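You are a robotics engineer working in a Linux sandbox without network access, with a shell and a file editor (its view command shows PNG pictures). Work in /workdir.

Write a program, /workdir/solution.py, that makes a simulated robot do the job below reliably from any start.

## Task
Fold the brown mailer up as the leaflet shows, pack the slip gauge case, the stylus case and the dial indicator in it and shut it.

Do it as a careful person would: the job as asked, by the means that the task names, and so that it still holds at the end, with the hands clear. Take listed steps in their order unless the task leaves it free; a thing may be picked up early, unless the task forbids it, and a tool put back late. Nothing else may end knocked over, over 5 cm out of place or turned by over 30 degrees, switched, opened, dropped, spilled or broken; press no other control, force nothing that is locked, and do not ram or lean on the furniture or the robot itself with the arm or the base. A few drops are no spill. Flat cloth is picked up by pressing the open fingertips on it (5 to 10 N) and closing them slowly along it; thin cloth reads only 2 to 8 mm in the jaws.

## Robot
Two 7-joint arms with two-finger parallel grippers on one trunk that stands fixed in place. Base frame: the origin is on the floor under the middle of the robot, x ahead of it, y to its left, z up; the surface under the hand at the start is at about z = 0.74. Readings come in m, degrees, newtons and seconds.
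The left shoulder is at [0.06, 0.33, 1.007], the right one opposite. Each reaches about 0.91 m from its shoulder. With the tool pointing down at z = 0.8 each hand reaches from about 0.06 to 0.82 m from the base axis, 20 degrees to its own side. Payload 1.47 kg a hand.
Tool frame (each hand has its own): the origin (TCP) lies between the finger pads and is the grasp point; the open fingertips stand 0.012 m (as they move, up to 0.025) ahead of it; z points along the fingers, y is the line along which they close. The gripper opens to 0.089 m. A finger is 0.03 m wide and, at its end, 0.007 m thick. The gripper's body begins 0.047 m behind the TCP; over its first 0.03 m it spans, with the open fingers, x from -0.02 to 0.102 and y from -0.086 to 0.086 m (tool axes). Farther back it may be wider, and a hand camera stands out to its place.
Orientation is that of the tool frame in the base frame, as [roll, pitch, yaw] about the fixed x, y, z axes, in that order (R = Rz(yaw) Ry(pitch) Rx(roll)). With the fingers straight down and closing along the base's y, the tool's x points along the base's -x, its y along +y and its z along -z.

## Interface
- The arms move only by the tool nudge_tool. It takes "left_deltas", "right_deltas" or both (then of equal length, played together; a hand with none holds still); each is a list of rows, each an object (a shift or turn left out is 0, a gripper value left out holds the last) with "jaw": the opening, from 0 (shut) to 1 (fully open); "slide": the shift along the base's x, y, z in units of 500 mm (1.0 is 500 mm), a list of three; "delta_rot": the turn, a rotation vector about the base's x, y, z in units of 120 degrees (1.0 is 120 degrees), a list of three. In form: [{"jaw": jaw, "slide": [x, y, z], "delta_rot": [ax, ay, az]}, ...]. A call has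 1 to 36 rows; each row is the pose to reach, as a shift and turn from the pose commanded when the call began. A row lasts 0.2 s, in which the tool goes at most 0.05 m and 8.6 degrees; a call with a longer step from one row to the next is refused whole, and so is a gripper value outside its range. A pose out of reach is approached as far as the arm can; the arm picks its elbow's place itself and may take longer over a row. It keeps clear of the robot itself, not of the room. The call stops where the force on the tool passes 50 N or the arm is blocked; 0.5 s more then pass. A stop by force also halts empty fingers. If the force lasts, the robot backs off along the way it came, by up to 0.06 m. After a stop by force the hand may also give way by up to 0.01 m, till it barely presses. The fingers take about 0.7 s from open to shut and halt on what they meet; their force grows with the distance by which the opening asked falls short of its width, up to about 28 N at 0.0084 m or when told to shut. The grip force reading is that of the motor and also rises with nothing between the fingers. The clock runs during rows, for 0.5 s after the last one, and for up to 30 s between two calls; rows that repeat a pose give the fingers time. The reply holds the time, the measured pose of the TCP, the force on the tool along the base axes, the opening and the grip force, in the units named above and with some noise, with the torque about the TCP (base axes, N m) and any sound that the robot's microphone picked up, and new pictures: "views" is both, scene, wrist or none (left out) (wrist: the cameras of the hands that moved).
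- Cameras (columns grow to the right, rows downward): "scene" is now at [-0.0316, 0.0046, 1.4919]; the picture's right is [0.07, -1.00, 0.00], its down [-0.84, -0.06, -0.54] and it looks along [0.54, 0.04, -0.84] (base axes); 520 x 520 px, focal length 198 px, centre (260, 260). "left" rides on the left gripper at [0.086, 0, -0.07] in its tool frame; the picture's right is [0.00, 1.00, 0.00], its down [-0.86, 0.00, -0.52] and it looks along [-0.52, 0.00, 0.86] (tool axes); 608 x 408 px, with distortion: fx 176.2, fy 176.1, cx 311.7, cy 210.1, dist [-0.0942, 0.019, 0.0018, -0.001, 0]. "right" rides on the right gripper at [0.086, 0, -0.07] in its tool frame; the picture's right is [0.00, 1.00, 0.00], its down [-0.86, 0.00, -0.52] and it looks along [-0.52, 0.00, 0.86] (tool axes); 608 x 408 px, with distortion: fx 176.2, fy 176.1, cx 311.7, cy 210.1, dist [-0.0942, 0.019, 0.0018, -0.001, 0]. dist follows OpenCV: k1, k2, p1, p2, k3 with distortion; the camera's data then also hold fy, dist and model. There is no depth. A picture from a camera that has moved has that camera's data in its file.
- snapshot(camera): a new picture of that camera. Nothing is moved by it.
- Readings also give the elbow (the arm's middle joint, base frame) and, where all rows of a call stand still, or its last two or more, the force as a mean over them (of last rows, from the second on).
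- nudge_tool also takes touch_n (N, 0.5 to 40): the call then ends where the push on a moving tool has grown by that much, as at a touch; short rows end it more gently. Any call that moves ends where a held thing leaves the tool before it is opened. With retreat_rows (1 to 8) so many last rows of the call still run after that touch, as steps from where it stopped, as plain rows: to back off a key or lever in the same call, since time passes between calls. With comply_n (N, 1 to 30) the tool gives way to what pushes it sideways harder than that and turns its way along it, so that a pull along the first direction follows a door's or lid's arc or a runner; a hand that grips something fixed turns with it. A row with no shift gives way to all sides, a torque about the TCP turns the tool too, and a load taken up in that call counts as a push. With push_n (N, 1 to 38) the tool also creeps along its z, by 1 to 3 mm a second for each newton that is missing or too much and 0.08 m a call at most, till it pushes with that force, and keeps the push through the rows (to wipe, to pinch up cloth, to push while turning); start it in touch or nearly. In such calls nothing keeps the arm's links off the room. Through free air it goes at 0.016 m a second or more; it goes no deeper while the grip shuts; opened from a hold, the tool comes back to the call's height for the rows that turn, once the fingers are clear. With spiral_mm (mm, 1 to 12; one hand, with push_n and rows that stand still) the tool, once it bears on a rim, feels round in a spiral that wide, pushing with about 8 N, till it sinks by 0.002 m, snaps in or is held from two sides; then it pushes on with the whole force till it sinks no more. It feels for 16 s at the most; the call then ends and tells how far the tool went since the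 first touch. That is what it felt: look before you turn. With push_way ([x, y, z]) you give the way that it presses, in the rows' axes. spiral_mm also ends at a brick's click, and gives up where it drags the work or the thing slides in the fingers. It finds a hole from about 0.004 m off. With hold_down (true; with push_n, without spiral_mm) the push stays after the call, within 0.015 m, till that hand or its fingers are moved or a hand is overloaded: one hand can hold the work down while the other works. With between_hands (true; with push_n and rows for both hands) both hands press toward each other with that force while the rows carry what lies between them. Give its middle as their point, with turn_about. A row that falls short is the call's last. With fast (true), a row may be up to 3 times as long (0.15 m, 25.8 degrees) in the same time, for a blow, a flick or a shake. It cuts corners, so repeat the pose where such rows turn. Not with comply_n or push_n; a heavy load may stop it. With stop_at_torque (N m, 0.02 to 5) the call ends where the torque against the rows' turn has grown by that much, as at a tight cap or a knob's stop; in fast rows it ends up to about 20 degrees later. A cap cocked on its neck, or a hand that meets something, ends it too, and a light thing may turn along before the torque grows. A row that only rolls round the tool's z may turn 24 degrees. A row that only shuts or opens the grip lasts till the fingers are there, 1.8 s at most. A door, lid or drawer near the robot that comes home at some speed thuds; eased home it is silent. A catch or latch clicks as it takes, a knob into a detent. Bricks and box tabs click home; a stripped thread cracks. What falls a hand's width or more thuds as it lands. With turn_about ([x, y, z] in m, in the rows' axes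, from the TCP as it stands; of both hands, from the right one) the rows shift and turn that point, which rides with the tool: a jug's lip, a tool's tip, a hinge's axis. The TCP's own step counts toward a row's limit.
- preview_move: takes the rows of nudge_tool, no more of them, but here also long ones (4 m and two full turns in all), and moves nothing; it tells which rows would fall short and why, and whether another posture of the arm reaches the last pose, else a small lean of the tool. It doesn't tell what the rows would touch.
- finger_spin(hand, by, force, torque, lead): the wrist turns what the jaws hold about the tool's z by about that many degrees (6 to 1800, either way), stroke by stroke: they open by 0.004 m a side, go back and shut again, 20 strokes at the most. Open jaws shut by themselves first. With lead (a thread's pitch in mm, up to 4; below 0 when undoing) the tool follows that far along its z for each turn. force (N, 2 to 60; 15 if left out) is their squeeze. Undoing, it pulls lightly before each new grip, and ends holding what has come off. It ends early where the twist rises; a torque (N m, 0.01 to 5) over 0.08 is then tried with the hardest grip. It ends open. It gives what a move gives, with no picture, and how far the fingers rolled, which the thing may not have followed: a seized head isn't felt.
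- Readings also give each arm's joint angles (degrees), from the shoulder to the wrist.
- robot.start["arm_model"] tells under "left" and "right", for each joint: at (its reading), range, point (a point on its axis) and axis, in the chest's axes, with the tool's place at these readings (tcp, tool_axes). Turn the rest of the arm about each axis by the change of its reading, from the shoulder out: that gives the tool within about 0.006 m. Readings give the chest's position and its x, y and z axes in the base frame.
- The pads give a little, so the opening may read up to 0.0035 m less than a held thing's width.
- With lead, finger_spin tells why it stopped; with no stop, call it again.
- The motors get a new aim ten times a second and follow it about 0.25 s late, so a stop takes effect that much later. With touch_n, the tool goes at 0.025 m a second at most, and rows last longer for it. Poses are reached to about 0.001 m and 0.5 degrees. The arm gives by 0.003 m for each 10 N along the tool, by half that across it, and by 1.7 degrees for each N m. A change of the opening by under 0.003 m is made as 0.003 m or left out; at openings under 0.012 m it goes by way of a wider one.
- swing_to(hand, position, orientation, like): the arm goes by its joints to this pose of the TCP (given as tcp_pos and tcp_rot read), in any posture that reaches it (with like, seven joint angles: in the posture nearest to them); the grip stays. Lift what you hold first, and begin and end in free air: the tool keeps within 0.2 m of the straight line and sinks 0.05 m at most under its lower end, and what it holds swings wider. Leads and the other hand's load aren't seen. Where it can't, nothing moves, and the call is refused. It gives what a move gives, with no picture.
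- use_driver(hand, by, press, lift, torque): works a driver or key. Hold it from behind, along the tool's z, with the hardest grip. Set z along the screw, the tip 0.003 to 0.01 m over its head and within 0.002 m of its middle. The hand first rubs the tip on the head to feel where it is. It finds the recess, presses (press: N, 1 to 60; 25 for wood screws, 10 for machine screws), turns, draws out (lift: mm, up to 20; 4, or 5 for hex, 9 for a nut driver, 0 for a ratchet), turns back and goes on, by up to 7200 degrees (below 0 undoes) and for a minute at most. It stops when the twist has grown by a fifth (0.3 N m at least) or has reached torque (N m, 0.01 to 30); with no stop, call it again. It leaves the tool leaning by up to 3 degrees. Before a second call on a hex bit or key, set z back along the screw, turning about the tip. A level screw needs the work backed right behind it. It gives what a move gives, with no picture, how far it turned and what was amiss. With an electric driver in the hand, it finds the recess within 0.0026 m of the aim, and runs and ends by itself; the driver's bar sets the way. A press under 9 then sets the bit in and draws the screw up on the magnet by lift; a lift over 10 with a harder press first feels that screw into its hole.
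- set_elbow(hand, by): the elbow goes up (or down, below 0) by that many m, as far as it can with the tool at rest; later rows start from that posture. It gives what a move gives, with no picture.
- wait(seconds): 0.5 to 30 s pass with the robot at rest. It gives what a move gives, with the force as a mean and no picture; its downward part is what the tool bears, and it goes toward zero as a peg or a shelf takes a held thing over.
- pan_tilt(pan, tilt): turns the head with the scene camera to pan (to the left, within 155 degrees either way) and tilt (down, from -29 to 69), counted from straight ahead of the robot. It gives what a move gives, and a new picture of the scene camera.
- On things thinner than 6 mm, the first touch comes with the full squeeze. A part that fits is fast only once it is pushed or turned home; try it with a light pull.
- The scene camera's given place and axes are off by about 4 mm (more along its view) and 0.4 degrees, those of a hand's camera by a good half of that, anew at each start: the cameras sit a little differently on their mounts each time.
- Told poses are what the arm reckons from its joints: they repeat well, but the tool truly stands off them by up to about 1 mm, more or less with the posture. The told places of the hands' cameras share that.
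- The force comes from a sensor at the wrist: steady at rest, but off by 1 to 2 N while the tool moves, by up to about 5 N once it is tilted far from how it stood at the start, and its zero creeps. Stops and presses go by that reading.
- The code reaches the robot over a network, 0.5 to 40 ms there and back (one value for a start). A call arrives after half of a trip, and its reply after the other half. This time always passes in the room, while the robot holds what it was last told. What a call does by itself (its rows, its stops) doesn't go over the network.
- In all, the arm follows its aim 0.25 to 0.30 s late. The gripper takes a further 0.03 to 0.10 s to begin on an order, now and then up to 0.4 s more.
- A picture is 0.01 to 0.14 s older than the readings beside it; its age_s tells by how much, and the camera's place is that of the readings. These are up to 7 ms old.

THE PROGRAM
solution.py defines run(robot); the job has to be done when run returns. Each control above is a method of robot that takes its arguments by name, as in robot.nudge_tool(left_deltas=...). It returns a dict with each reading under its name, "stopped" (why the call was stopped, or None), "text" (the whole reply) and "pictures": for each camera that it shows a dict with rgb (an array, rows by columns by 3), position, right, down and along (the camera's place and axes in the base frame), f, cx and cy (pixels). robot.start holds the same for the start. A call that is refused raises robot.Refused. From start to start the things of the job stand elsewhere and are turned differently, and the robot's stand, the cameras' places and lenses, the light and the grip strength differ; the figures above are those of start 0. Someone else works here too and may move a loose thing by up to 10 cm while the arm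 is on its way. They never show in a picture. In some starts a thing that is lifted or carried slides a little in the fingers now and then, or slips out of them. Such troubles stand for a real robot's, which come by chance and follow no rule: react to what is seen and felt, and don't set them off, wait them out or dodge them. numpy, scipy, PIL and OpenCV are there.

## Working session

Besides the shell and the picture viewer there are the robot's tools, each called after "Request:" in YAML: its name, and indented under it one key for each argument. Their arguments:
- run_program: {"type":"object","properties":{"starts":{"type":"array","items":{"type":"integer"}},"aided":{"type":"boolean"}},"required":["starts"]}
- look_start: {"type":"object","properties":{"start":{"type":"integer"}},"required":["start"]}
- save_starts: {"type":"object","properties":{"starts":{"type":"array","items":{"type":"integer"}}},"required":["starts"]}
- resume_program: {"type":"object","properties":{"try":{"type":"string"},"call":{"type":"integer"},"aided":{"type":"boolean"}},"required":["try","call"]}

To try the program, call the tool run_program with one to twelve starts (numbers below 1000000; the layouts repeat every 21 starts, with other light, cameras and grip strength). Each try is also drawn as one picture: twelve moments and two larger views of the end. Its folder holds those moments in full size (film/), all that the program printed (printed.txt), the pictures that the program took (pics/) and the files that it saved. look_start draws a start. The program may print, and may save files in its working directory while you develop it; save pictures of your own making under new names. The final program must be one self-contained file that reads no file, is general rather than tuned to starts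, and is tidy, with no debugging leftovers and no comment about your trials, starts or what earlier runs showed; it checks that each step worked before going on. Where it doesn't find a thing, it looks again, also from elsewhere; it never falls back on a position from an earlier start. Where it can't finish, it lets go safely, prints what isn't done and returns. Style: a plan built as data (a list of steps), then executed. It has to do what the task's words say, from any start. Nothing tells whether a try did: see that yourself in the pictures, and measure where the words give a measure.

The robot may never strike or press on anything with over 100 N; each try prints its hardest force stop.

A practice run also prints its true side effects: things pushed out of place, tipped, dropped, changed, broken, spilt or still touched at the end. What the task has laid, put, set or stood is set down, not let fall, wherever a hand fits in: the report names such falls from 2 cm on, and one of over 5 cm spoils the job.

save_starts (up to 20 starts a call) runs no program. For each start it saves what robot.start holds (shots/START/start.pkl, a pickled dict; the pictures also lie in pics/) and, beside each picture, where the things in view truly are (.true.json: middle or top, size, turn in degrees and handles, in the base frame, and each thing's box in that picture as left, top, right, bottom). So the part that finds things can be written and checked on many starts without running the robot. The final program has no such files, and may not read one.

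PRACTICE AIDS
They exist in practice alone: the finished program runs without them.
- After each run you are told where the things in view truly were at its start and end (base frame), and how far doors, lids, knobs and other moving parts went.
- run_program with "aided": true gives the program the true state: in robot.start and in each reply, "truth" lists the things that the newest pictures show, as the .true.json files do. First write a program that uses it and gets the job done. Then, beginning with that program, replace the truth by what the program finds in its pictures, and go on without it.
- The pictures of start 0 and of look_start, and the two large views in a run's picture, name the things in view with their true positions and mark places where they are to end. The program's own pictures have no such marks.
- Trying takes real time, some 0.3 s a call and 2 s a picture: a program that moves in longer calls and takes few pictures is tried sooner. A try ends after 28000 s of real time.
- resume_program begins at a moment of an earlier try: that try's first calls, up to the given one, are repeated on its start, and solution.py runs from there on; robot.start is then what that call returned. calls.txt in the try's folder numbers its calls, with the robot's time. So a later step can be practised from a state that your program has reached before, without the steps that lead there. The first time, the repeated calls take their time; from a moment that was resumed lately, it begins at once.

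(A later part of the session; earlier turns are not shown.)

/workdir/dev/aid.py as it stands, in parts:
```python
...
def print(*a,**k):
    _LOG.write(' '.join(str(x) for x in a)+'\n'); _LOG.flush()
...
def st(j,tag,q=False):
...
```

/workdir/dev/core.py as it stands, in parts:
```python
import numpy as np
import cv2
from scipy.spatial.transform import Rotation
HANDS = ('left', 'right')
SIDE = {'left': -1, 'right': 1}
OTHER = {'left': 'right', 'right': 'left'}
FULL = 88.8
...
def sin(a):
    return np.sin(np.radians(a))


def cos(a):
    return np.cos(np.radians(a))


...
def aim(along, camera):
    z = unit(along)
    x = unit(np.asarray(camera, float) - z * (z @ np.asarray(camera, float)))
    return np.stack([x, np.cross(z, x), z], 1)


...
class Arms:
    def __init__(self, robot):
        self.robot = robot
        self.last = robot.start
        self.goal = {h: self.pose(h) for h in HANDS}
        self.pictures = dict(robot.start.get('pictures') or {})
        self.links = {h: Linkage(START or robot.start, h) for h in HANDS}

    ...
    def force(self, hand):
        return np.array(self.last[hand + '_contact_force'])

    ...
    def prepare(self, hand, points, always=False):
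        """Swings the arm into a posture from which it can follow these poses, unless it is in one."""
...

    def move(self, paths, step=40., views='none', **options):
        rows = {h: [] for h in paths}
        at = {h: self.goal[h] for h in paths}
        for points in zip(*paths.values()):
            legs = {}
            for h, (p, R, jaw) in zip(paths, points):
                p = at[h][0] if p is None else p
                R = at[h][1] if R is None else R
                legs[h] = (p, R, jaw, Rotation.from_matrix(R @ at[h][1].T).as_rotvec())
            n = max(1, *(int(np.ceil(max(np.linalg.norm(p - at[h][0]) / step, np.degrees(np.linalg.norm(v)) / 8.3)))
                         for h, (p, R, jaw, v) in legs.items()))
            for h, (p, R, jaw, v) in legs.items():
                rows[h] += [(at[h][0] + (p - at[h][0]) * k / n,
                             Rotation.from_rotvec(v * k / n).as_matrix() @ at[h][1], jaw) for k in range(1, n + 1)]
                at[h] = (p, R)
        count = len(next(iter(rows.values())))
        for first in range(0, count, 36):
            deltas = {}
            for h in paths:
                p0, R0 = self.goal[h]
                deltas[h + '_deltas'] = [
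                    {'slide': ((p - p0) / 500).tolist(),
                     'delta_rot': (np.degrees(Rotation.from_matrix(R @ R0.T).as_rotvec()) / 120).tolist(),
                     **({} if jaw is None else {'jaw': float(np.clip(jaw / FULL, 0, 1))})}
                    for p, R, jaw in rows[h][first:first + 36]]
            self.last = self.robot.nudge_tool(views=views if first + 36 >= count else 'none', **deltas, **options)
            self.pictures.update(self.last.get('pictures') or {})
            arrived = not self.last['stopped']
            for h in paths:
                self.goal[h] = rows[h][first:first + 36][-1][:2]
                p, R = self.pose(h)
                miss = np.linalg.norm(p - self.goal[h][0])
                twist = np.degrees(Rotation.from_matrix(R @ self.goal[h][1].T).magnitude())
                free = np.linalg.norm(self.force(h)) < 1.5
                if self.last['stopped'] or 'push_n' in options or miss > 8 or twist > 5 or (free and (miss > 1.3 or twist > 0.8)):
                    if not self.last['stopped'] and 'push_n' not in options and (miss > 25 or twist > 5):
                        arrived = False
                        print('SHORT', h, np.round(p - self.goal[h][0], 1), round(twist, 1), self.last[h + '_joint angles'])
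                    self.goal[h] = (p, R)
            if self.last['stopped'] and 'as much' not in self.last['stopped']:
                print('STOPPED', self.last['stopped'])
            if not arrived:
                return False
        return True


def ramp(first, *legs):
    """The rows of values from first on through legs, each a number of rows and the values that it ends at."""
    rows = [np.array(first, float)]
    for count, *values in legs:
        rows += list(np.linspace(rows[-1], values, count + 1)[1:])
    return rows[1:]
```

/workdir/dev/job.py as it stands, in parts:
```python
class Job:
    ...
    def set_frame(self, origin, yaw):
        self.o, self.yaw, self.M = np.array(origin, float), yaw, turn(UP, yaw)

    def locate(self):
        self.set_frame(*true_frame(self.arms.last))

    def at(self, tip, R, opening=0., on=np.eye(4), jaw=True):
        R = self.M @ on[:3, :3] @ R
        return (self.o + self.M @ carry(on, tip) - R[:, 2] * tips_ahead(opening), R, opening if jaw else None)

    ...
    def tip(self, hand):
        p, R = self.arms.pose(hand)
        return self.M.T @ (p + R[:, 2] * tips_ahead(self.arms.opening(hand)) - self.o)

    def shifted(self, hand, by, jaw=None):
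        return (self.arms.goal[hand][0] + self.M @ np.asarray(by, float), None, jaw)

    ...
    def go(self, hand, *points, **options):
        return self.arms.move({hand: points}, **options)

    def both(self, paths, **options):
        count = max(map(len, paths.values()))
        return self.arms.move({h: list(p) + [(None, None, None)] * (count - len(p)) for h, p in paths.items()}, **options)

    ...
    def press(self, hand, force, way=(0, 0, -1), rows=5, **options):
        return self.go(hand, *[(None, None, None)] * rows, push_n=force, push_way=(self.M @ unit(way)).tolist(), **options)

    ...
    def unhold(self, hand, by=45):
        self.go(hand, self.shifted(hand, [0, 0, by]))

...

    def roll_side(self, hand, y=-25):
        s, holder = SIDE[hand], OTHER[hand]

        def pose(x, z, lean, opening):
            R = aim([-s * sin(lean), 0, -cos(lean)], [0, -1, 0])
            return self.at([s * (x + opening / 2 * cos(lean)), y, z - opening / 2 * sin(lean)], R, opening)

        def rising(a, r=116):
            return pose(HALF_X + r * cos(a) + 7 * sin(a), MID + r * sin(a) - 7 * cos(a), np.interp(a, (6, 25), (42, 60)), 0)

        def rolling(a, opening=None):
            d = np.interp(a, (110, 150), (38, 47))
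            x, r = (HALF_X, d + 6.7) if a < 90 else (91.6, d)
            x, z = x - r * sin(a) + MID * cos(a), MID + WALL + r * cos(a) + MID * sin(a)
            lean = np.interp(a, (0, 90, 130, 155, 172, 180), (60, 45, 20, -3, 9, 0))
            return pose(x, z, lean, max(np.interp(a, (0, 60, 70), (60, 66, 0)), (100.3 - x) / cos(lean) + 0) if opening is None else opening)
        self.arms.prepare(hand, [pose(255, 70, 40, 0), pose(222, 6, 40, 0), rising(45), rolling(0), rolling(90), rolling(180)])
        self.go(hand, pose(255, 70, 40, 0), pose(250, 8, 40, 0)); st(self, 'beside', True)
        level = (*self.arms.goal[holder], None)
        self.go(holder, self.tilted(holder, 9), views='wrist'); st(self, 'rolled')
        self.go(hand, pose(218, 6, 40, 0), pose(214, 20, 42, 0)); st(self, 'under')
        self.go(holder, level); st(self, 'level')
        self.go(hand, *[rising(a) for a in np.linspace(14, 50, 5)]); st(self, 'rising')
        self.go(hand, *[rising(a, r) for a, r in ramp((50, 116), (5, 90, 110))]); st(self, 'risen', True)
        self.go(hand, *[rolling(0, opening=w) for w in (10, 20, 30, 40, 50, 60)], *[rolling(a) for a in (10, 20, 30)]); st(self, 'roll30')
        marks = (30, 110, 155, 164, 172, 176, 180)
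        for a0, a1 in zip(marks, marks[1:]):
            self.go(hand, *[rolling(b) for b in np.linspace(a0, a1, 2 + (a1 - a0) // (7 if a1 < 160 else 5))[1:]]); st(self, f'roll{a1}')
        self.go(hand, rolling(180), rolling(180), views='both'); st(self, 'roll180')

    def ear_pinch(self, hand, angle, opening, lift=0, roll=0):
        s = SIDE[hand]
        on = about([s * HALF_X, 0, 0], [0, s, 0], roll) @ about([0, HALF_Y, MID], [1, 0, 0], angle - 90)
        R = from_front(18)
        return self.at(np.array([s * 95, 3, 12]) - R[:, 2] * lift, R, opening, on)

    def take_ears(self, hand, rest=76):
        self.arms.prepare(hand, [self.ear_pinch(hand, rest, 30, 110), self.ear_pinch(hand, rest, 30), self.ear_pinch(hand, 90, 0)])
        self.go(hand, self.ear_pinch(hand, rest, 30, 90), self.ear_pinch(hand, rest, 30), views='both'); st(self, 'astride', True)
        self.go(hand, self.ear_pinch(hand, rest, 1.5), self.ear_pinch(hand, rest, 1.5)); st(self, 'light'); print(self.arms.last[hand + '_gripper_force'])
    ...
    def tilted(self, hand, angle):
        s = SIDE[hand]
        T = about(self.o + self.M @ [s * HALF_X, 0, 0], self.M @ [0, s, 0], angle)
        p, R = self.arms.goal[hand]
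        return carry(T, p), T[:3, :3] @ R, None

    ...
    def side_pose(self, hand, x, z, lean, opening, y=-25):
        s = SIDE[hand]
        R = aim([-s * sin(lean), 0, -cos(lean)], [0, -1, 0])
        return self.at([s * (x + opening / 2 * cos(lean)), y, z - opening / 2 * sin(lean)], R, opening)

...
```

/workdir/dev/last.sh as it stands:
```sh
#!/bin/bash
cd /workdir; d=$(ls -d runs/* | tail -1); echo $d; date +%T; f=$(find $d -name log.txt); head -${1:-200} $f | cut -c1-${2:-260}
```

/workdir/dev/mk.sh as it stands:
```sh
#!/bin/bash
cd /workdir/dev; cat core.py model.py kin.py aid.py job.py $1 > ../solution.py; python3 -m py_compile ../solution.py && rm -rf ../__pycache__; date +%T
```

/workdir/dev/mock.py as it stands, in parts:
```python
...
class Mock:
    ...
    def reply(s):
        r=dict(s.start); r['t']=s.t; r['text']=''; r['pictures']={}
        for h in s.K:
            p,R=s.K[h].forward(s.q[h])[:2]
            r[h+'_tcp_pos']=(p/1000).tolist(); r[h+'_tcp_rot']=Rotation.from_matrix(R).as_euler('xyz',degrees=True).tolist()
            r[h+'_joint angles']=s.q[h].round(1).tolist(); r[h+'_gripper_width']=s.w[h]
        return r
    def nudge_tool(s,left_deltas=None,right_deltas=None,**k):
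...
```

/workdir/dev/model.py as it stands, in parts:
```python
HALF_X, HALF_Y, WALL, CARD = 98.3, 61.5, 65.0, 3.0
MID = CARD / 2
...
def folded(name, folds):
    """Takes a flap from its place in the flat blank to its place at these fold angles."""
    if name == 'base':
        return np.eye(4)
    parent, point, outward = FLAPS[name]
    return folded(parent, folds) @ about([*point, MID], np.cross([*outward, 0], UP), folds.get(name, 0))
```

```bash
cd /workdir; dev/last.sh
```

```text
runs/029_start10
10:35:37
x t204 L(-95.6,4.5,9.4) F(-0.1,-0.4,0.8) w3 R(96.5,-24.3,86.0) F(0.8,0.2,0.0) w30 B(-0,-0,2) y-90 t0 bw=89 fw=90 lbe=90 lfe=90 riw=100 row=90 rwt=80 
['stopped', 'text', 't', 'left_tcp_pos', 'left_tcp_rot', 'left_contact_force', 'left_ft_torque', 'left_gripper_width', 'left_gripper_force', 'left_joint angles', 'left_elbow', 'right_tcp_pos', 'right_tcp_rot', 'right_contact_force', 'right_ft_torque', 'right_g
above t205 L(-95.6,4.5,9.4) F(0.1,-0.6,0.8) w3 R(93.8,-19.8,88.0) F(0.3,-0.2,0.0) w0 B(-0,-0,2) y-90 t0 bw=89 fw=90 lbe=90 lfe=90 riw=100 row=90 rwt=80 
touch t208 L(-95.6,4.5,9.4) F(-0.1,-0.6,1.1) w3 R(93.5,-20.3,69.3) F(0.6,0.1,0.6) w0 B(-0,-0,1) y-90 t0 bw=89 fw=90 lbe=90 lfe=90 riw=99 row=90 rwt=80 heard: click, click
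8 t209 L(-95.6,4.6,9.4) F(-0.1,0.1,0.4) w3 R(92.5,-20.1,68.9) F(1.5,-2.1,8.1) w0 B(-0,-0,1) y-90 t0 bw=89 fw=90 lbe=90 lfe=90 riw=99 row=90 rwt=81 
15 t211 L(-95.6,4.6,9.4) F(-0.1,0.5,0.2) w3 R(92.3,-20.1,68.4) F(3.8,-4.4,15.0) w0 B(-0,-0,1) y-90 t0 bw=89 fw=90 lbe=90 lfe=90 riw=93 row=90 rwt=87 
25 t212 L(-95.6,4.5,9.4) F(-0.2,1.2,0.2) w3 R(91.9,-20.0,67.3) F(6.0,-7.5,26.0) w0 B(-0,-0,1) y-90 t0 bw=89 fw=90 lbe=90 lfe=90 riw=86 row=90 rwt=94 
35 t213 L(-95.7,4.6,9.4) F(-0.4,1.6,0.3) w3 R(91.9,-19.8,67.2) F(9.1,-10.2,35.0) w0 B(-0,-0,1) y-90 t0 bw=89 fw=90 lbe=90 lfe=90 riw=86 row=90 rwt=94 
t: 213.4
left_tcp_pos: [0.4984, 0.0995, 0.7728]
left_tcp_rot: [179.9, 18.2, -180.0]
left_contact_force: [1.6, 0.4, 0.3]
left_mean force: [1.57, 0.34, 0.23]
left_ft_torque: [0.01, -0.08, 0.05]
left_gripper_width: 0.0032
left_gripper_force: 19.1
left_joint angles: [35.7, 18.8, -8.6, 135.4, -29.8, 11.4, -123.6]
left_elbow: [0.1809, 0.252, 1.2681]
right_tcp_pos: [0.4817, -0.088, 0.8316]
right_tcp_rot: [-179.7, 0.0, -179.7]
right_contact_force: [-10.2, -9.1, 35.0]
right_mean force: [-10.16, -8.92, 34.15]
right_ft_torque: [-0.24, 0.26, -0.03]
right_gripper_width: 0.0
right_gripper_force: 16.8
right_joint angles: [-36.4, 40.5, 73.3, 120.0, -47.8, 57.4, -117.4]
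right_elbow: [0.252, -0.4092, 1.2199]
right joints allow a turn about the tool's z of: [320.0, -70.0]
chest position: [-0.0007, -0.0001, 1.0068]
chest axes: [[1.0, 0.0, 0.0008], [0.0, 1.0, 0.0001], [-0.0008, -0.0001, 1.0]]
head pan, tilt: [-1.0, 54.8]
open t214 L(-95.3,4.4,9.4) F(0.3,-0.3,0.2) w3 R(94.4,-20.4,90.9) F(0.9,-0.2,-0.3) w0 B(-0,-0,2) y-90 t0 bw=89 fw=90 lbe=90 lfe=90 riw=86 row=90 rwt=93 
left off t216 L(-96.1,-24.4,94.1) F(0.1,-0.3,0.0) w20 R(93.9,-20.4,91.3) F(0.1,-0.1,0.2) w0 B(-0,-0,1) y-90 t0 bw~88 fw=90 lbe=90 lfe=90 riw=86 row=90 rwt=93 
```

```bash
cd /workdir/dev; python3 - <<'EOF'
import re
s=open('core.py').read()
old=s[s.index("        count = len(next(iter(rows.values())))"):s.index("def ramp(")]
new='''        count = len(next(iter(rows.values())))
        first = 0
        while first < count:
            deltas = {}
            for h in paths:
                p0, R0 = self.goal[h]
                deltas[h + '_deltas'] = [
                    {'slide': ((p - p0) / 500).tolist(),
                     'delta_rot': (np.degrees(Rotation.from_matrix(R @ R0.T).as_rotvec()) / 120).tolist(),
                     **({} if jaw is None else {'jaw': float(np.clip(jaw / FULL, 0, 1))})}
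                    for p, R, jaw in rows[h][first:first + 36]]
            self.note(self.robot.nudge_tool(views=views if first + 36 >= count else 'none', **deltas, **options))
            stopped = self.last['stopped']
            if stopped and 'left the tool' in stopped and loose:
                print('LOOSE', stopped)
                self.goal.update({h: self.pose(h) for h in HANDS})
                first += int(re.search(r'row (\\d+)', stopped).group(1)) - (1 if self.goal_far(rows, first, stopped) else 0)
                continue
            arrived = not stopped
            for h in paths:
                self.goal[h] = rows[h][first:first + 36][-1][:2]
                p, R = self.pose(h)
                miss = np.linalg.norm(p - self.goal[h][0])
                twist = np.degrees(Rotation.from_matrix(R @ self.goal[h][1].T).magnitude())
                free = np.linalg.norm(self.force(h)) < 1.5
                if stopped or 'push_n' in options or miss > 8 or twist > 5 or (free and (miss > 1.3 or twist > 0.8)):
                    if not stopped and 'push_n' not in options and (miss > 25 or twist > 5):
                        arrived = False
                        print('SHORT', h, np.round(p - self.goal[h][0], 1), round(twist, 1), self.last[h + '_joint angles'])
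                    self.goal[h] = (p, R)
            if stopped and 'as much' not in stopped:
                print('STOPPED', stopped)
            if not arrived:
                return False
            first += 36
        return True

    def goal_far(self, rows, first, stopped):
        return True

    def note(self, reply):
        self.last = reply
        self.pictures.update(reply.get('pictures') or {})
        self.clicks += sum(line.count('click') for line in reply['text'].split('\\n') if line.startswith('heard'))


'''
s=s.replace(old,new).replace("def move(self, paths, step=40., views='none', **options):","def move(self, paths, step=40., views='none', loose=False, **options):").replace("import numpy as np\n","import re\n\nimport numpy as np\n",1).replace("        self.last = robot.start\n","        self.last = robot.start\n        self.clicks = 0\n")
open('core.py','w').write(s)

s=open('job.py').read()
old=s[s.index("    def roll_side("):s.index("    def ear_pinch(")]
new='''    def roll_side(self, hand, y=-25):
        s, holder = SIDE[hand], OTHER[hand]
        pose = lambda *k: self.side_pose(hand, *k, y)

        def rising(a, r=116):
            return pose(HALF_X + r * cos(a) + 7 * sin(a), MID + r * sin(a) - 7 * cos(a), np.interp(a, (6, 25), (42, 60)), 0)

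        def rolling(a, opening=None):
            d = np.interp(a, (110, 150), (38, 47))
            x, r = (HALF_X, d + 6.7) if a < 90 else (91.6, d)
            x, z = x - r * sin(a) + MID * cos(a), MID + WALL + r * cos(a) + MID * sin(a)
            lean = np.interp(a, (0, 90, 130, 155), (60, 45, 20, -3))
            return pose(x, z, lean, max(np.interp(a, (0, 60, 70), (60, 66, 0)), (100.3 - x) / cos(lean)) if opening is None else opening)

        def closing(x, z, lean):
            return pose(x, z, lean, (100.3 - 38 * sin(lean) - x) / cos(lean))
        self.arms.prepare(hand, [pose(255, 70, 40, 0), pose(222, 6, 40, 0), rising(45), rolling(0), rolling(90), rolling(155), closing(61, 8, -8)])
        self.go(hand, pose(255, 70, 40, 0), pose(250, 8, 40, 0)); st(self, 'beside', True)
        level = (*self.arms.goal[holder], None)
        self.go(holder, self.tilted(holder, 9), views='wrist'); st(self, 'rolled')
        self.go(hand, pose(218, 6, 40, 0), pose(214, 20, 42, 0)); st(self, 'under')
        self.go(holder, level); st(self, 'level')
        self.go(hand, *[rising(a) for a in np.linspace(14, 50, 5)], *[rising(a, r) for a, r in ramp((50, 116), (5, 90, 110))]); st(self, 'risen', True)
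        self.go(hand, *[rolling(0, opening=w) for w in (10, 20, 30, 40, 50, 60)], *[rolling(a) for a in np.linspace(10, 110, 15)], loose=True); st(self, 'roll110')
        self.go(hand, *[rolling(a) for a in np.linspace(117, 155, 7)], closing(66, 17, -5), closing(61, 8, -8), loose=True); st(self, 'deep', True)
        self.go(hand, *[closing(*k) for k in ramp((61, 8, -8), (4, 73, 8.5, -8), (6, 83, 9.5, -5), (4, 91, 10, 0))], loose=True); st(self, 'closed')
        self.go(hand, (None, None, 0), (None, None, 0), loose=True); st(self, 'squeezed')

    def seat_tabs(self, hand):
        s = SIDE[hand]
        R = aim([0, 0, -1], [0, -1, 0])
        self.go(hand, (None, None, 26), (None, None, 26), self.at([s * 95, -20, 85], R, 26), self.at([s * 95, -20, 85], R), (None, None, 0), self.at([s * 95, -20, 72], R)); st(self, 'above')
        self.press(hand, 24, rows=6); st(self, 'pressed')
        self.unhold(hand, 30); st(self, 'off'); print('clicks', self.arms.clicks)

    def take_side(self, hand):
        self.go(hand, self.side_pose(hand, 82, 85, 0, 26), self.side_pose(hand, 82, 35, 0, 26), (None, None, 0)); st(self, 'side held', True)

'''
s=s.replace(old,new)
open('job.py','w').write(s)
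EOF
cat > e5.py <<'EOF'
def run(robot):
    j=Job(robot)
    j.set_frame([501.3,4,740],-90); st(j,'x')
    j.take_side('right')
    j.roll_side('left')
    j.seat_tabs('left')
    j.go('right',(None,None,26),(None,None,26),j.shifted('right',[0,0,80]),views='both'); st(j,'free')
EOF
./mk.sh e5.py; cat mock.py | head -40
```

```text
10:36:17
"""kinematic stand-in for the robot: python3 mock.py START"""
import sys,pickle,json,os,numpy as np
from scipy.spatial.transform import Rotation
os.makedirs('/tmp/mock',exist_ok=True); os.chdir('/tmp/mock')
G={}
exec(open('/workdir/solution.py').read(),G)
class Mock:
    class Refused(Exception): pass
    def __init__(s,n):
        s.start=pickle.load(open(f'/workdir/shots/{n}/start.pkl','rb'))
        t=json.load(open(f'/workdir/shots/{n}/pics/000_scene.true.json')); s.start['truth']=t if isinstance(t,list) else t['things']
        s.K={h:G['Linkage'](s.start,h) for h in('left','right')}
        s.q={h:np.array(s.start[h+'_joint angles']) for h in s.K}; s.w={h:.0888 for h in s.K}; s.t=0; s.hist=[]
    def reply(s):
        r=dict(s.start); r['t']=s.t; r['text']=''; r['pictures']={}
        for h in s.K:
            p,R=s.K[h].forward(s.q[h])[:2]
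            r[h+'_tcp_pos']=(p/1000).tolist(); r[h+'_tcp_rot']=Rotation.from_matrix(R).as_euler('xyz',degrees=True).tolist()
            r[h+'_joint angles']=s.q[h].round(1).tolist(); r[h+'_gripper_width']=s.w[h]
        return r
    def nudge_tool(s,left_deltas=None,right_deltas=None,**k):
        for h,rows in(('left',left_deltas),('right',right_deltas)):
            if not rows: continue
            p0,R0=s.K[h].forward(s.q[h])[:2]; assert len(rows)<=36
            for r in rows:
                s.q[h],m=s.K[h].solve(s.q[h],p0+np.array(r['slide'])*500,Rotation.from_rotvec(np.radians(np.array(r['delta_rot'])*120)).as_matrix()@R0,20)
                if 'jaw' in r: s.w[h]=r['jaw']*.0888
                if s.K[h].margin(s.q[h])<1: G['print']('LIMIT',h,s.q[h].round())
        s.t+=.2*len(left_deltas or right_deltas)+.5
        return s.reply()
    def wait(s,seconds):
        s.t+=seconds; return s.reply()
    def swing_to(s,hand,position,orientation,like=None):
        s.q[hand]=np.array(like); s.t+=4; return s.reply()
if __name__=='__main__':
    G['Job'].locate=lambda j:None if hasattr(j,'o') else j.set_frame(*(G['true_frame'](j.arms.last) if len(sys.argv)<3 else ([480,0,740],-90)))
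    G['run'](Mock(int(sys.argv[1]))); print(open('log.txt').read())
```

Request:
resume_program:
  try: "029_start10"
  call: 121
  aided: true

```text
start 10: the program ran to its end; ended at 248 s after 15 calls; force stops 0; side effects: none; picture: runs/030_start10/film.png
truly, at the start (base frame, m): brown mailer middle [0.538, 0.05, 0.741], turned -105.0 degrees; slip gauge case middle [0.395, -0.307, 0.749], turned 161.0 degrees; brown mailer inside top [0.542, 0.049, 0.743], turned -105.0 degrees; stylus case middle [0.561, -0.338, 0.748], turned 43.0 degrees; dial indicator middle [0.404, 0.35, 0.748], turned 21.0 degrees; brown mailer right inner wall middle [0.485, -0.145, 0.741], turned to 0.0 degrees (shut 90.0, open 0.0); brown mailer right wall top middle [0.494, -0.111, 0.741], turned to 0.0 degrees (shut 90.0, open 0.0); brown mailer front wall middle [0.447, 0.075, 0.741], turned to 0.0 degrees (shut 90.0, open 0.0); brown mailer left front ear middle [0.48, 0.193, 0.741], turned to -0.0 degrees (shut 90.0, open 0.0); brown mailer right outer wall middle [0.504, -0.076, 0.741], turned to 0.0 degrees (shut 90.0, open 0.0); brown mailer right front ear middle [0.416, -0.044, 0.741], turned to -0.0 degrees (shut 90.0, open 0.0); brown mailer left outer wall middle [0.572, 0.177, 0.741], turned to 0.0 degrees (shut 90.0, open 0.0); brown mailer left wall top middle [0.581, 0.211, 0.741], turned to 0.0 degrees (shut 90.0, open 0.0); brown mailer right back ear middle [0.595, -0.092, 0.741], turned to 0.0 degrees (shut 90.0, open 0.0); brown mailer left inner wall middle [0.59, 0.246, 0.741], turned to 0.0 degrees (shut 90.0, open 0.0); brown mailer back wall middle [0.629, 0.026, 0.741], turned to -0.0 degrees (shut 90.0, open 0.0)
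truly, at the end (base frame, m): brown mailer middle [0.501, 0.005, 0.741], turned -90.0 degrees; slip gauge case middle [0.359, -0.29, 0.749], turned 176.0 degrees; brown mailer inside top [0.505, 0.005, 0.743], turned -90.0 degrees; stylus case middle [0.405, -0.331, 0.748], turned 43.0 degrees; dial indicator middle [0.404, 0.35, 0.748], turned 21.0 degrees; brown mailer left wall top middle [0.5, 0.1, 0.806], turned to 92.9 degrees (shut 90.0, open 0.0); brown mailer right wall top middle [0.501, -0.091, 0.806], turned to 92.1 degrees (shut 90.0, open 0.0); brown mailer left inner wall middle [0.5, 0.096, 0.774], turned to 86.5 degrees (shut 90.0, open 0.0); brown mailer left outer wall middle [0.5, 0.103, 0.774], turned to 89.6 degrees (shut 90.0, open 0.0); brown mailer left front ear middle [0.467, 0.1, 0.773], turned to 89.5 degrees (shut 90.0, open 0.0); brown mailer left lid wing middle [0.565, 0.116, 0.867], turned to -1.2 degrees (shut 90.0, open 0.0); brown mailer right lid wing middle [0.564, -0.106, 0.867], turned to 1.2 degrees (shut 90.0, open 0.0); brown mailer left back ear middle [0.535, 0.1, 0.773], turned to 89.5 degrees (shut 90.0, open 0.0); brown mailer right inner wall middle [0.501, -0.087, 0.774], turned to 87.2 degrees (shut 90.0, open 0.0); brown mailer right outer wall middle [0.501, -0.094, 0.774], turned to 89.6 degrees (shut 90.0, open 0.0); brown mailer lid middle [0.565, 0.005, 0.866], turned to -0.5 degrees (shut 90.0, open 0.0)
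truly, parts that move: brown mailer right inner wall turns from 90 (shut) to 0 (open) degrees: 0 at the start, 0 to 99.8 on the way, 87.2 at the end; brown mailer right wall top turns from 90 (shut) to 0 (open) degrees: 0 at the start, 0 to 94.1 on the way, 92.1 at the end; brown mailer front wall turns from 90 (shut) to 0 (open) degrees: 0 at the start, 0 to 90.5 on the way, 90.3 at the end; brown mailer left front ear turns from 90 (shut) to 0 (open) degrees: -0 at the start, -0 to 90.1 on the way, 89.5 at the end; brown mailer right outer wall turns from 90 (shut) to 0 (open) degrees: 0 at the start, 0 to 90.4 on the way, 89.6 at the end; brown mailer right front ear turns from 90 (shut) to 0 (open) degrees: -0 at the start, -0 to 90.1 on the way, 89.6 at the end; brown mailer left outer wall turns from 90 (shut) to 0 (open) degrees: 0 at the start, 0 to 90.4 on the way, 89.6 at the end; brown mailer left wall top turns from 90 (shut) to 0 (open) degrees: 0 at the start, 0 to 99.5 on the way, 92.9 at the end
```

```bash
cd /workdir; dev/last.sh
```

```text
runs/030_start10
10:39:00
x t216 L(-95.9,-24.1,94.2) F(0.1,-0.3,0.0) w20 R(94.0,-20.1,91.6) F(0.1,-0.1,0.2) w0 B(-0,-0,1) y-90 t0 bw~88 fw=90 lbe=90 lfe=90 rfe=90 riw=86 row=90 rwt=93 
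side held t218 L(-95.4,-23.4,94.3) F(0.1,-0.0,0.1) w20 q[34,2,-3,140,-23,24,-130] R(95.0,-25.3,34.8) F(0.6,0.1,0.0) w10 q[-34,42,69,122,-51,53,-115] B(-0,-0,2) y-90 t0 bw=89 fw=90 lbe=90 lfe=90 rfe=90 riw=87 row=90 rwt=94 
SWING left [ -92.   76.   84.  134.  -47.   54. -156.] [ -91.8   75.4   83.8  134.2  -46.3   53.2 -156.3] 3.6000000000000227
beside t223 L(-250.0,-25.5,7.6) F(0.2,0.9,-0.4) w0 q[-88,78,74,133,-52,47,-158] R(94.9,-25.3,34.8) F(0.2,0.1,0.1) w10 q[-34,41,69,122,-51,53,-115] B(-0,-1,2) y-90 t0 bw=89 fw=90 rfe=90 riw=87 row=90 rwt=94 
rolled t224 L(-249.6,-25.4,7.4) F(-0.2,0.8,-0.3) w0 R(99.9,-25.5,35.0) F(0.4,-0.0,0.2) w10 B(1,-1,17) y-90 t9 bw=89 fw=90 lfe=90 riw=87 row=90 rwt=93 
under t225 L(-214.0,-25.0,19.3) F(-1.2,1.1,-0.5) w0 R(100.6,-25.2,35.1) F(1.4,-0.1,0.0) w10 B(1,-0,17) y-90 t9 bw=89 fw=90 lfe=90 low=2 riw=87 row=90 rwt=93 
level t226 L(-214.2,-25.0,19.6) F(-1.0,0.4,-0.9) w0 R(94.9,-24.7,34.9) F(1.3,0.4,0.2) w10 B(-0,-0,3) y-90 t1 bw=89 fw=90 lfe=90 liw=7 low=13 lwt=8 riw=87 row=90 rwt=93 
risen t229 L(-104.8,-25.0,111.7) F(-0.8,1.7,-0.9) w0 q[-79,86,80,137,-44,36,-151] R(95.0,-25.0,34.9) F(0.9,-0.2,0.2) w10 q[-34,41,69,122,-50,53,-116] B(-0,-1,2) y-90 t0 bw~88 fw=90 lbe=90 lfe=90 liw=6 low=84 lwt=6 riw=87 row=90 rwt=93 
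roll110 t234 L(-77.5,-24.7,40.7) F(0.3,0.6,1.4) w53 R(94.6,-24.8,34.9) F(-0.4,0.2,0.0) w10 B(-1,-0,2) y-90 t0 bw~89 fw=90 lbe=90 lfe=90 liw=9 low=90 lwt=97 riw=87 row=90 rwt=93 
deep t237 L(-83.1,-24.9,12.4) F(-0.8,-0.6,3.8) w46 q[-24,45,64,117,-56,61,-110] R(94.8,-24.7,34.8) F(0.3,0.3,0.0) w10 q[-34,41,69,122,-51,52,-116] B(-0,-0,2) y-90 t0 bw=89 fw=90 lbe=90 lfe=90 liw=53 low=90 lwt=100 riw=87 row=90 rwt=93 
closed t240 L(-95.1,-24.7,10.9) F(0.5,-0.8,4.9) w11 R(95.0,-24.8,35.0) F(0.2,0.2,0.1) w10 B(-0,-0,2) y-90 t0 bw=89 fw=90 lbe=90 lfe=90 liw=109 low=90 lwt=70 riw=87 row=90 rwt=93 
squeezed t241 L(-95.8,-24.6,10.9) F(-0.7,-0.6,3.4) w9 R(95.2,-24.8,35.0) F(1.3,0.3,0.0) w10 B(-0,-0,2) y-90 t0 bw=89 fw=90 lbe=90 lfe=90 liw=110 low=90 lwt=70 riw=87 row=90 rwt=93 
above t244 L(-94.7,-20.6,70.9) F(0.1,-0.3,-0.1) w0 R(94.9,-24.9,35.0) F(0.6,-0.3,0.0) w10 B(-0,-1,2) y-90 t0 bw~88 fw=90 lbe=90 lfe=90 liw=101 low=90 lwt=78 riw=87 row=90 rwt=93 
pressed t246 L(-92.8,-20.0,67.1) F(-5.9,-6.9,23.8) w0 R(95.2,-25.0,34.6) F(1.3,1.1,0.0) w10 B(-0,-0,2) y-90 t0 bw~89 fw=90 lbe=90 lfe=90 liw=86 low=90 lwt=94 riw=87 row=90 rwt=93 heard: click, click
off t247 L(-94.4,-20.7,85.8) F(-0.2,0.2,-0.1) w0 R(94.6,-24.9,35.1) F(0.1,-0.1,0.0) w10 B(-1,-1,2) y-90 t0 bw~89 fw=90 lbe=90 lfe=90 liw=86 low=90 lwt=93 riw=87 row=90 rwt=93 
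clicks 2
free t248 L(-94.4,-20.6,85.8) F(-0.1,-0.1,0.0) w0 R(95.1,-24.8,114.1) F(0.6,0.1,0.0) w26 B(-1,-0,1) y-90 t0 bw~89 lbe=90 lfe=90 liw=86 low=90 lwt=93 riw=87 row=90 rwt=92 
```

```bash
cd /workdir/dev; cat >> job.py <<'EOF'

    def wing_pinch(self, hand, wing, lid, opening, lift=0):
        s = SIDE[hand]
        on = folded(f'{hand} lid wing', {'back wall': 89, 'lid': lid, f'{hand} lid wing': wing})
        return self.at([s * (87.3 + 27), 126.5 + 82 + lift, MID], aim([0, -1, 0], [s, 0, 0]), opening, on)

    def wings(self):
        pair = lambda *rows: {h: [self.wing_pinch(h, *k) for k in rows] for h in HANDS}
        fold = ramp((0, 0, 0), (12, 96, 0, 0))
        tilt = ramp((96, 0, 0), (4, 96, 28, 0), (2, 91, 42, 0), (3, 91, 60, 0))
        for h in HANDS:
            self.go(h, self.shifted(h, [SIDE[h] * 40, -20, 0]), self.shifted(h, [SIDE[h] * 60, -20, 260 - self.tip(h)[2]]))
            self.arms.prepare(h, pair((0, 0, 36, 110), (0, 0, 36), *fold[2::3], *tilt[2::3], (91, 60, 20, 60))[h])
        self.both(pair((0, 0, 36, 110), (0, 0, 36, 45)), views='both'); st(self, 'over', True)
        self.both(pair((0, 0, 36), (0, 0, 0), (0, 0, 0))); st(self, 'pinched')
        self.both(pair(*fold[:6])); st(self, 'half')
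        self.both(pair(*fold[6:]), views='both'); st(self, 'folded', True)
        self.both(pair(*tilt[:4])); st(self, 'tilt')
        self.both(pair(*tilt[4:]), views='both'); st(self, 'tilted', True)
        self.both(pair((91, 60, 16), (91, 60, 16), (91, 60, 16))); st(self, 'open')
        self.both(pair((91, 57, 16, 70)), views='both'); st(self, 'off', True)
EOF
cat > e5.py <<'EOF'
def run(robot):
    j=Job(robot)
    j.set_frame([501,5,740],-90); st(j,'x')
    R=aim([0,0,-1],[0,-1,0])
    j.go('left',j.shifted('left',[-90,0,60]))
    for x in (54,48,42,36,30):
        j.go('right',j.at([x,-25,75],R,50),j.at([x,-25,60 if x>50 else 45],R,50))
        j.go('right',j.at([x,-25,5],R,50),touch_n=1.5,step=4); st(j,f'probe{x}')
        j.go('right',j.shifted('right',[0,0,40]))
    j.go('right',j.at([30,-25,110],R,30))
    j.locate(); print(j.o,j.yaw)
    j.wings()
EOF
./mk.sh e5.py
```

```text
10:42:26
```

Request:
resume_program:
  try: "030_start10"
  call: 136
  aided: true

```text
start 10: the program ran to its end; ended at 302 s after 29 calls; force stops 0; side effects: gauge mailer right dust is still touched; gauge mailer left dust is still touched; picture: runs/031_start10/film.png
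truly, at the start (base frame, m): brown mailer middle [0.538, 0.05, 0.741], turned -105.0 degrees; slip gauge case middle [0.395, -0.307, 0.749], turned 161.0 degrees; brown mailer inside top [0.542, 0.049, 0.743], turned -105.0 degrees; stylus case middle [0.561, -0.338, 0.748], turned 43.0 degrees; dial indicator middle [0.404, 0.35, 0.748], turned 21.0 degrees; brown mailer right inner wall middle [0.485, -0.145, 0.741], turned to 0.0 degrees (shut 90.0, open 0.0); brown mailer right wall top middle [0.494, -0.111, 0.741], turned to 0.0 degrees (shut 90.0, open 0.0); brown mailer front wall middle [0.447, 0.075, 0.741], turned to 0.0 degrees (shut 90.0, open 0.0); brown mailer left front ear middle [0.48, 0.193, 0.741], turned to -0.0 degrees (shut 90.0, open 0.0); brown mailer right outer wall middle [0.504, -0.076, 0.741], turned to 0.0 degrees (shut 90.0, open 0.0); brown mailer right front ear middle [0.416, -0.044, 0.741], turned to -0.0 degrees (shut 90.0, open 0.0); brown mailer left outer wall middle [0.572, 0.177, 0.741], turned to 0.0 degrees (shut 90.0, open 0.0); brown mailer left wall top middle [0.581, 0.211, 0.741], turned to 0.0 degrees (shut 90.0, open 0.0); brown mailer right back ear middle [0.595, -0.092, 0.741], turned to 0.0 degrees (shut 90.0, open 0.0); brown mailer left inner wall middle [0.59, 0.246, 0.741], turned to 0.0 degrees (shut 90.0, open 0.0); brown mailer back wall middle [0.629, 0.026, 0.741], turned to -0.0 degrees (shut 90.0, open 0.0)
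truly, at the end (base frame, m): brown mailer middle [0.491, 0.004, 0.741], turned -85.0 degrees; slip gauge case middle [0.359, -0.29, 0.749], turned 176.0 degrees; brown mailer inside top [0.495, 0.004, 0.743], turned -85.0 degrees; stylus case middle [0.405, -0.331, 0.748], turned 43.0 degrees; dial indicator middle [0.404, 0.35, 0.748], turned 21.0 degrees; brown mailer right lid wing middle [0.521, -0.083, 0.86], turned to 85.7 degrees (shut 90.0, open 0.0); brown mailer left lid wing middle [0.506, 0.095, 0.86], turned to 85.1 degrees (shut 90.0, open 0.0); brown mailer right wall top middle [0.5, -0.091, 0.806], turned to 91.8 degrees (shut 90.0, open 0.0); brown mailer lid middle [0.537, 0.008, 0.865], turned to 12.7 degrees (shut 90.0, open 0.0); brown mailer left front ear middle [0.449, 0.097, 0.772], turned to 87.2 degrees (shut 90.0, open 0.0); brown mailer tuck flap middle [0.516, 0.006, 0.951], turned to -1.2 degrees (shut 90.0, open 0.0); brown mailer right inner wall middle [0.499, -0.087, 0.774], turned to 87.6 degrees (shut 90.0, open 0.0); brown mailer right outer wall middle [0.5, -0.094, 0.774], turned to 89.6 degrees (shut 90.0, open 0.0); brown mailer left back ear middle [0.526, 0.125, 0.772], turned to 34.6 degrees (shut 90.0, open 0.0); brown mailer front wall middle [0.431, -0.001, 0.774], turned to 90.8 degrees (shut 90.0, open 0.0); brown mailer left outer wall middle [0.48, 0.134, 0.742], turned to 0.0 degrees (shut 90.0, open 0.0)
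truly, parts that move: brown mailer right inner wall turns from 90 (shut) to 0 (open) degrees: 0 at the start, 0 to 87.6 on the way, 87.6 at the end; brown mailer right wall top turns from 90 (shut) to 0 (open) degrees: 0 at the start, 0 to 93.5 on the way, 91.8 at the end; brown mailer front wall turns from 90 (shut) to 0 (open) degrees: 0 at the start, 0 to 91.2 on the way, 90.8 at the end; brown mailer left front ear turns from 90 (shut) to 0 (open) degrees: -0 at the start, -0 to 97.4 on the way, 87.2 at the end; brown mailer right outer wall turns from 90 (shut) to 0 (open) degrees: 0 at the start, 0 to 90.4 on the way, 89.6 at the end; brown mailer right front ear turns from 90 (shut) to 0 (open) degrees: -0 at the start, -0 to 89.6 on the way, 89.6 at the end; brown mailer left outer wall turns from 90 (shut) to 0 (open) degrees: 0 at the start, 0 to 4.6 on the way, 0 at the end; brown mailer left wall top turns from 90 (shut) to 0 (open) degrees: 0 at the start, 0 to 29 on the way, 29 at the end
```

```bash
cd /workdir; dev/last.sh
```

```text
runs/031_start10
10:46:24
x t248 L(-93.4,-19.9,79.0) F(0.0,0.0,-0.1) w0 R(95.9,-25.0,114.9) F(0.4,0.1,0.1) w26 B(1,-0,1) y-90 t0 bw~87 fw=91 lbe=34 lfe=87 lwt=29 riw=87 row=90 rwt=92 
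probe54 t252 L(-183.8,-19.9,139.0) F(0.2,-0.2,0.0) w0 R(53.6,-24.2,58.5) F(-0.1,-0.6,0.8) w50 B(1,-0,1) y-90 t0 bw=88 fw=91 lbe=34 lfe=87 riw=87 row=90 rwt=92 
probe48 t256 L(-183.8,-19.9,139.0) F(-0.0,-0.3,0.2) w0 R(46.7,-25.4,20.0) F(0.3,-0.2,0.0) w50 B(2,-0,1) y-90 t0 bw=88 fw=91 lbe=34 lfe=87 riw=87 row=90 rwt=92 
probe42 t260 L(-183.8,-19.9,139.0) F(-0.3,-0.2,-0.2) w0 R(41.6,-24.5,13.7) F(0.3,-0.3,0.1) w50 B(3,-0,1) y-90 t0 bw=88 fw=91 lbe=34 lfe=87 riw=87 row=90 rwt=92 
probe36 t265 L(-183.8,-19.9,139.0) F(-0.3,-0.1,-0.1) w0 R(37.0,-25.4,8.5) F(0.3,-0.7,0.1) w50 B(3,-1,1) y-90 t0 bw=88 fw=91 lbe=34 lfe=87 riw=87 row=90 rwt=92 
probe30 t269 L(-183.8,-19.9,138.9) F(-0.1,-0.1,0.0) w0 R(29.7,-24.4,4.6) F(0.5,-0.2,0.0) w50 B(3,-1,1) y-90 t0 bw=88 fw=91 lbe=34 lfe=87 riw=87 row=90 rwt=92 
[500.4419   2.0749 740.    ] -89.86454337316394
SWING left [ 21.  15.   2.  89.  -0.  77. 113.] [ 19.5  15.1   3.9  88.6  -0.8  77.2 113.8] 6.0
SWING right [ 21.  15.   2.  88.  -0.  77. 113.] [ 18.   15.8   6.   87.7  -1.1  77.6 113.8] 6.600000000000023
over t289 L(-115.1,64.0,193.4) F(-0.1,-0.1,0.4) w36 q[20,16,4,98,-1,67,113] R(114.5,63.8,193.5) F(0.5,-0.1,0.1) w36 q[18,16,6,98,-1,67,114] B(0,-0,1) y-90 t0 bw=88 lbe=34 lfe=87 rbe=90 riw=87 row=90 rwt=92 
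pinched t291 L(-114.3,64.1,148.8) F(-0.6,-0.1,0.2) w3 R(114.4,63.3,148.1) F(0.9,-0.1,-0.1) w3 B(0,-1,2) y-90 t0 bw=88 lbe=34 lfe=87 rbe=90 riw=87 row=90 rwt=92 
half t293 L(-105.2,43.4,149.3) F(0.0,0.4,0.1) w3 R(105.9,43.0,148.8) F(0.4,-0.2,0.0) w3 B(1,-1,2) y-90 t0 bw=89 lbe=34 lfe=87 llw=48 rbe=90 riw=87 rlw=48 row=90 rwt=92 
SHORT left [-0.7  3.9  1.4] 7.7 [87.5, 43.2, -78.1, 102.8, 44.5, 73.6, 175.6]
folded t297 L(-88.4,36.5,150.1) F(-1.3,0.1,3.3) w3 q[88,43,-78,103,44,74,176] R(85.4,36.9,149.1) F(0.5,-0.7,-0.6) w3 q[86,82,-106,99,79,105,170] B(0,-1,2) y-90 t0 bw=89 lbe=34 lfe=87 llw=88 rfe=90 riw=87 rlw=96 row=90 rwt=92 left hand out of reach, approached 
SHORT left [46.7  3.9 24.9] 28.2 [88.6, 43.2, -78.6, 104.0, 44.8, 72.2, 175.4]
SHORT right [39.8 -0.7 23.3] 25.3 [87.2, 88.6, -110.8, 102.9, 84.2, 108.2, 169.0]
tilt t298 L(-88.2,37.1,149.4) F(-1.3,0.0,0.3) w3 R(85.3,31.0,147.8) F(1.4,0.3,2.0) w3 B(-2,-0,2) y-92 t0 bw=89 lbe=34 lfe=87 llw=90 lid=2 rfe=90 riw=87 rlw=94 row=90 rwt=92 left hand out of reach, approached as far as the arm can: row 1 (row 1: the arm would m
SHORT left [35.7 -0.1 51.5] 32.1 [121.7, 52.8, -90.8, 134.7, 66.5, 38.7, 172.7]
SHORT right [36.9  0.9 50.4] 32.8 [113.5, 103.0, -106.2, 131.9, 96.5, 85.2, 168.4]
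tilted t299 L(-86.6,4.4,127.7) F(-1.3,2.0,6.1) w3 q[122,53,-91,135,66,39,173] R(86.1,5.4,126.5) F(3.0,0.3,1.1) w3 q[114,103,-106,132,96,85,168] B(0,7,1) y-90 t0 bw~104 fw=91 lbe=34 lfe=87 llw=92 lid=27 riw=88 rlw=94 row=90 rwt=92 tf=-2 right hand out of reach,
SHORT left [25.8 -0.5 34.9] 24.4 [125.5, 49.4, -84.5, 140.4, 73.1, 22.5, 170.2]
SHORT right [37.5  1.4 49.4] 33.3 [113.2, 102.7, -106.2, 131.6, 96.1, 85.5, 168.4]
open t301 L(-86.1,-3.0,112.8) F(-1.1,-0.5,0.2) w16 R(85.6,5.4,125.3) F(1.6,-0.0,0.3) w16 B(-1,2,1) y-90 t0 bw~99 fw=91 lbe=34 lfe=87 llw=86 lid=16 riw=88 rlw=86 row=90 rwt=92 right hand out of reach, approached as far as the arm can: row 1 (row 1: the arm woul
SHORT left [61.7 -0.3 -6.9] 15.8 [131.6, 47.0, -82.8, 145.3, 75.4, 12.1, 171.6]
SHORT right [93.7  1.5  4.7] 30.3 [113.2, 102.7, -106.2, 131.6, 96.1, 85.5, 168.4]
off t302 L(-86.4,-21.3,117.0) F(-1.0,0.2,0.6) w16 q[132,47,-83,145,75,12,172] R(85.6,5.4,125.2) F(1.6,-0.6,0.1) w16 q[113,103,-106,132,96,86,168] B(-2,-9,1) y-85 t0 bw~97 fw=91 lbe=35 lfe=87 llw=85 lid=13 riw=88 rlw=86 row=90 rwt=92 right hand out of reach, ap
```

```bash
cd /workdir/dev; cat kin.py; grep -n "out of reach" ../runs/031_start10/log.txt | head -2 | cut -c200-700; sed -n 119,138p ../runs/031_start10/calls.txt | tr '\n' ';'; echo; sed -n 119,138p ../runs/030_start10/calls.txt | tr '\n' ';'
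```

```text
class Linkage:
    """The kinematics of one arm, in mm and degrees."""

    def __init__(self, start, hand):
        model = start['arm_model'][hand]
        chest = rigid(np.array(start['chest axes']).T, np.array(start['chest position']) * 1000)
        self.at = np.array(model['at'])
        self.low, self.high = np.array(model['range']).T
        self.points = carry(chest, np.array(model['point']) * 1000)
        self.axes = np.array([chest[:3, :3] @ unit(a) for a in model['axis']])
        self.cross = np.array([np.cross(np.eye(3), a) for a in self.axes])
        tool = Rotation.from_matrix(np.array(model['tool_axes']).T).as_matrix()
        self.tool = chest @ rigid(tool, np.array(model['tcp']) * 1000)

    def forward(self, q):
        """The tool's pose, and a point and the direction of each joint's axis."""
        a = np.radians(q - self.at)[:, None, None]
        turns = np.eye(3) + np.sin(a) * self.cross + (1 - np.cos(a)) * self.cross @ self.cross
        R, p, points, axes = np.eye(3), np.zeros(3), [], []
        for point, axis, step in zip(self.points, self.axes, turns):
            points.append(R @ point + p)
            axes.append(R @ axis)
            R = R @ step
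            p = points[-1] - R @ point
        return R @ self.tool[:3, 3] + p, R @ self.tool[:3, :3], np.array(points), np.array(axes)

    def solve(self, q, p, R, rounds=12):
        """The posture nearest to q that reaches the pose, and by how much it misses."""
        for _ in range(rounds):
            here, facing, points, axes = self.forward(q)
            error = np.concatenate([(p - here) / 300, Rotation.from_matrix(R @ facing.T).as_rotvec()])
            miss = np.linalg.norm(error)
            if miss < 1e-3:
                break
            J = np.hstack([np.cross(axes, here - points) / 300, axes]).T
            for _ in range(2):
                step = np.degrees(J.T @ np.linalg.solve(J @ J.T + 1e-3 * np.eye(6), error * min(1, 0.4 / miss)))
                blocked = ((q <= self.low) & (step < 0)) | ((q >= self.high) & (step > 0))
                if not blocked.any():
                    break
                J = J * ~blocked
            q = np.clip(q + step, self.low, self.high)
        return q, miss

    def follow(self, q, poses):
        """The postures through which the arm passes along these poses, or None if it cannot."""
        passed = []
        for p, R in between(self.forward(q)[:2], poses, 60, 15):
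            q, miss = self.solve(q, p, R)
            if miss > 0.01:
                return None
            passed.append(q)
        return np.array(passed)

    def margin(self, postures):
        return np.minimum(postures - self.low, self.high - postures).min()

    def postures(self, poses):
        """Postures at the first pose from which the others can be followed, the best first."""
        found = []
        for swivel in (-75, -45, -15, 15, 45, 75):
            for roll in (-120, 0, 120):
                q, miss = self.solve(np.array([20 - 0.8 * swivel, 25, swivel, 105, 0, 65, roll]), *poses[0], rounds=40)
                passed = self.follow(q, poses) if miss < 0.01 else None
                if passed is not None:
                    found.append((min(self.margin(passed), 25) - 0.1 * abs(q[2]), q))
        return [q for score, q in sorted(found, key=lambda f: -f[0])]


def between(start, poses, step, twist):
    p0, R0 = start
    for p, R in poses:
        v = Rotation.from_matrix(R @ R0.T).as_rotvec()
        n = max(1, int(np.ceil(max(np.linalg.norm(p - p0) / step, np.degrees(np.linalg.norm(v)) / twist))))
        for k in range(1, n + 1):
            yield p0 + (p - p0) * k / n, Rotation.from_rotvec(v * k / n).as_matrix() @ R0
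        p0, R0 = p, R
 riw=87 rlw=96 row=90 rwt=92 left hand out of reach, approached as far as the arm can: row 6 (row 6: the arm would meet the other arm; short by 0.004 m and 8.0 degrees)
 approached as far as the arm can: row 1 (row 1: the arm would meet the other arm; short by 0.006 m and 5.0 degrees)
119 213.4 s nudge_tool;120 214.2 s nudge_tool;121 216.0 s nudge_tool;122 218.2 s nudge_tool;123 221.7 s swing_to;124 222.9 s nudge_tool;125 223.9 s nudge_tool;126 224.9 s nudge_tool;127 226.0 s nudge_tool;128 228.8 s nudge_tool;129 233.6 s nudge_tool;130 235.9 s nudge_tool;131 239.9 s nudge_tool;132 241.1 s nudge_tool;133 244.1 s nudge_tool;134 245.8 s nudge_tool;135 246.6 s nudge_tool;136 248.2 s nudge_tool;137 249.4 s nudge_tool;138 250.8 s nudge_tool;
119 213.4 s nudge_tool;120 214.2 s nudge_tool;121 216.0 s nudge_tool;122 218.2 s nudge_tool;123 221.8 s swing_to;124 222.9 s nudge_tool;125 223.9 s nudge_tool;126 224.9 s nudge_tool;127 226.1 s nudge_tool;128 228.9 s nudge_tool;129 234.3 s nudge_tool;130 236.6 s nudge_tool;131 240.0 s nudge_tool;132 241.2 s nudge_tool;133 244.0 s nudge_tool;134 245.8 s nudge_tool;135 246.6 s nudge_tool;136 248.1 s nudge_tool;
```

```bash
cd /workdir; ls runs/031_start10/film runs/031_start10/pics runs/030_start10/pics; cat runs/031_start10/printed.txt | head
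```

```text
runs/030_start10/pics:
160_left.json
160_left.png
164_right.json
164_right.png
177_right.json
177_right.png
177_scene.json
177_scene.png

runs/031_start10/film:
00_214s.png
01_226s.png
02_240s.png
03_248s.png
04_262s.png
05_279s.png
06_279s.png
07_289s.png
08_297s.png
09_299s.png
10_302s.png
11_302s.png

runs/031_start10/pics:
179_right.json
179_right.png
179_scene.json
179_scene.png
203_left.json
203_left.png
203_right.json
203_right.png
203_scene.json
203_scene.png
206_left.json
206_left.png
206_right.json
206_right.png
206_scene.json
206_scene.png
208_left.json
208_left.png
208_right.json
208_right.png
208_scene.json
208_scene.png
210_left.json
210_left.png
210_right.json
210_right.png
210_scene.json
210_scene.png
```

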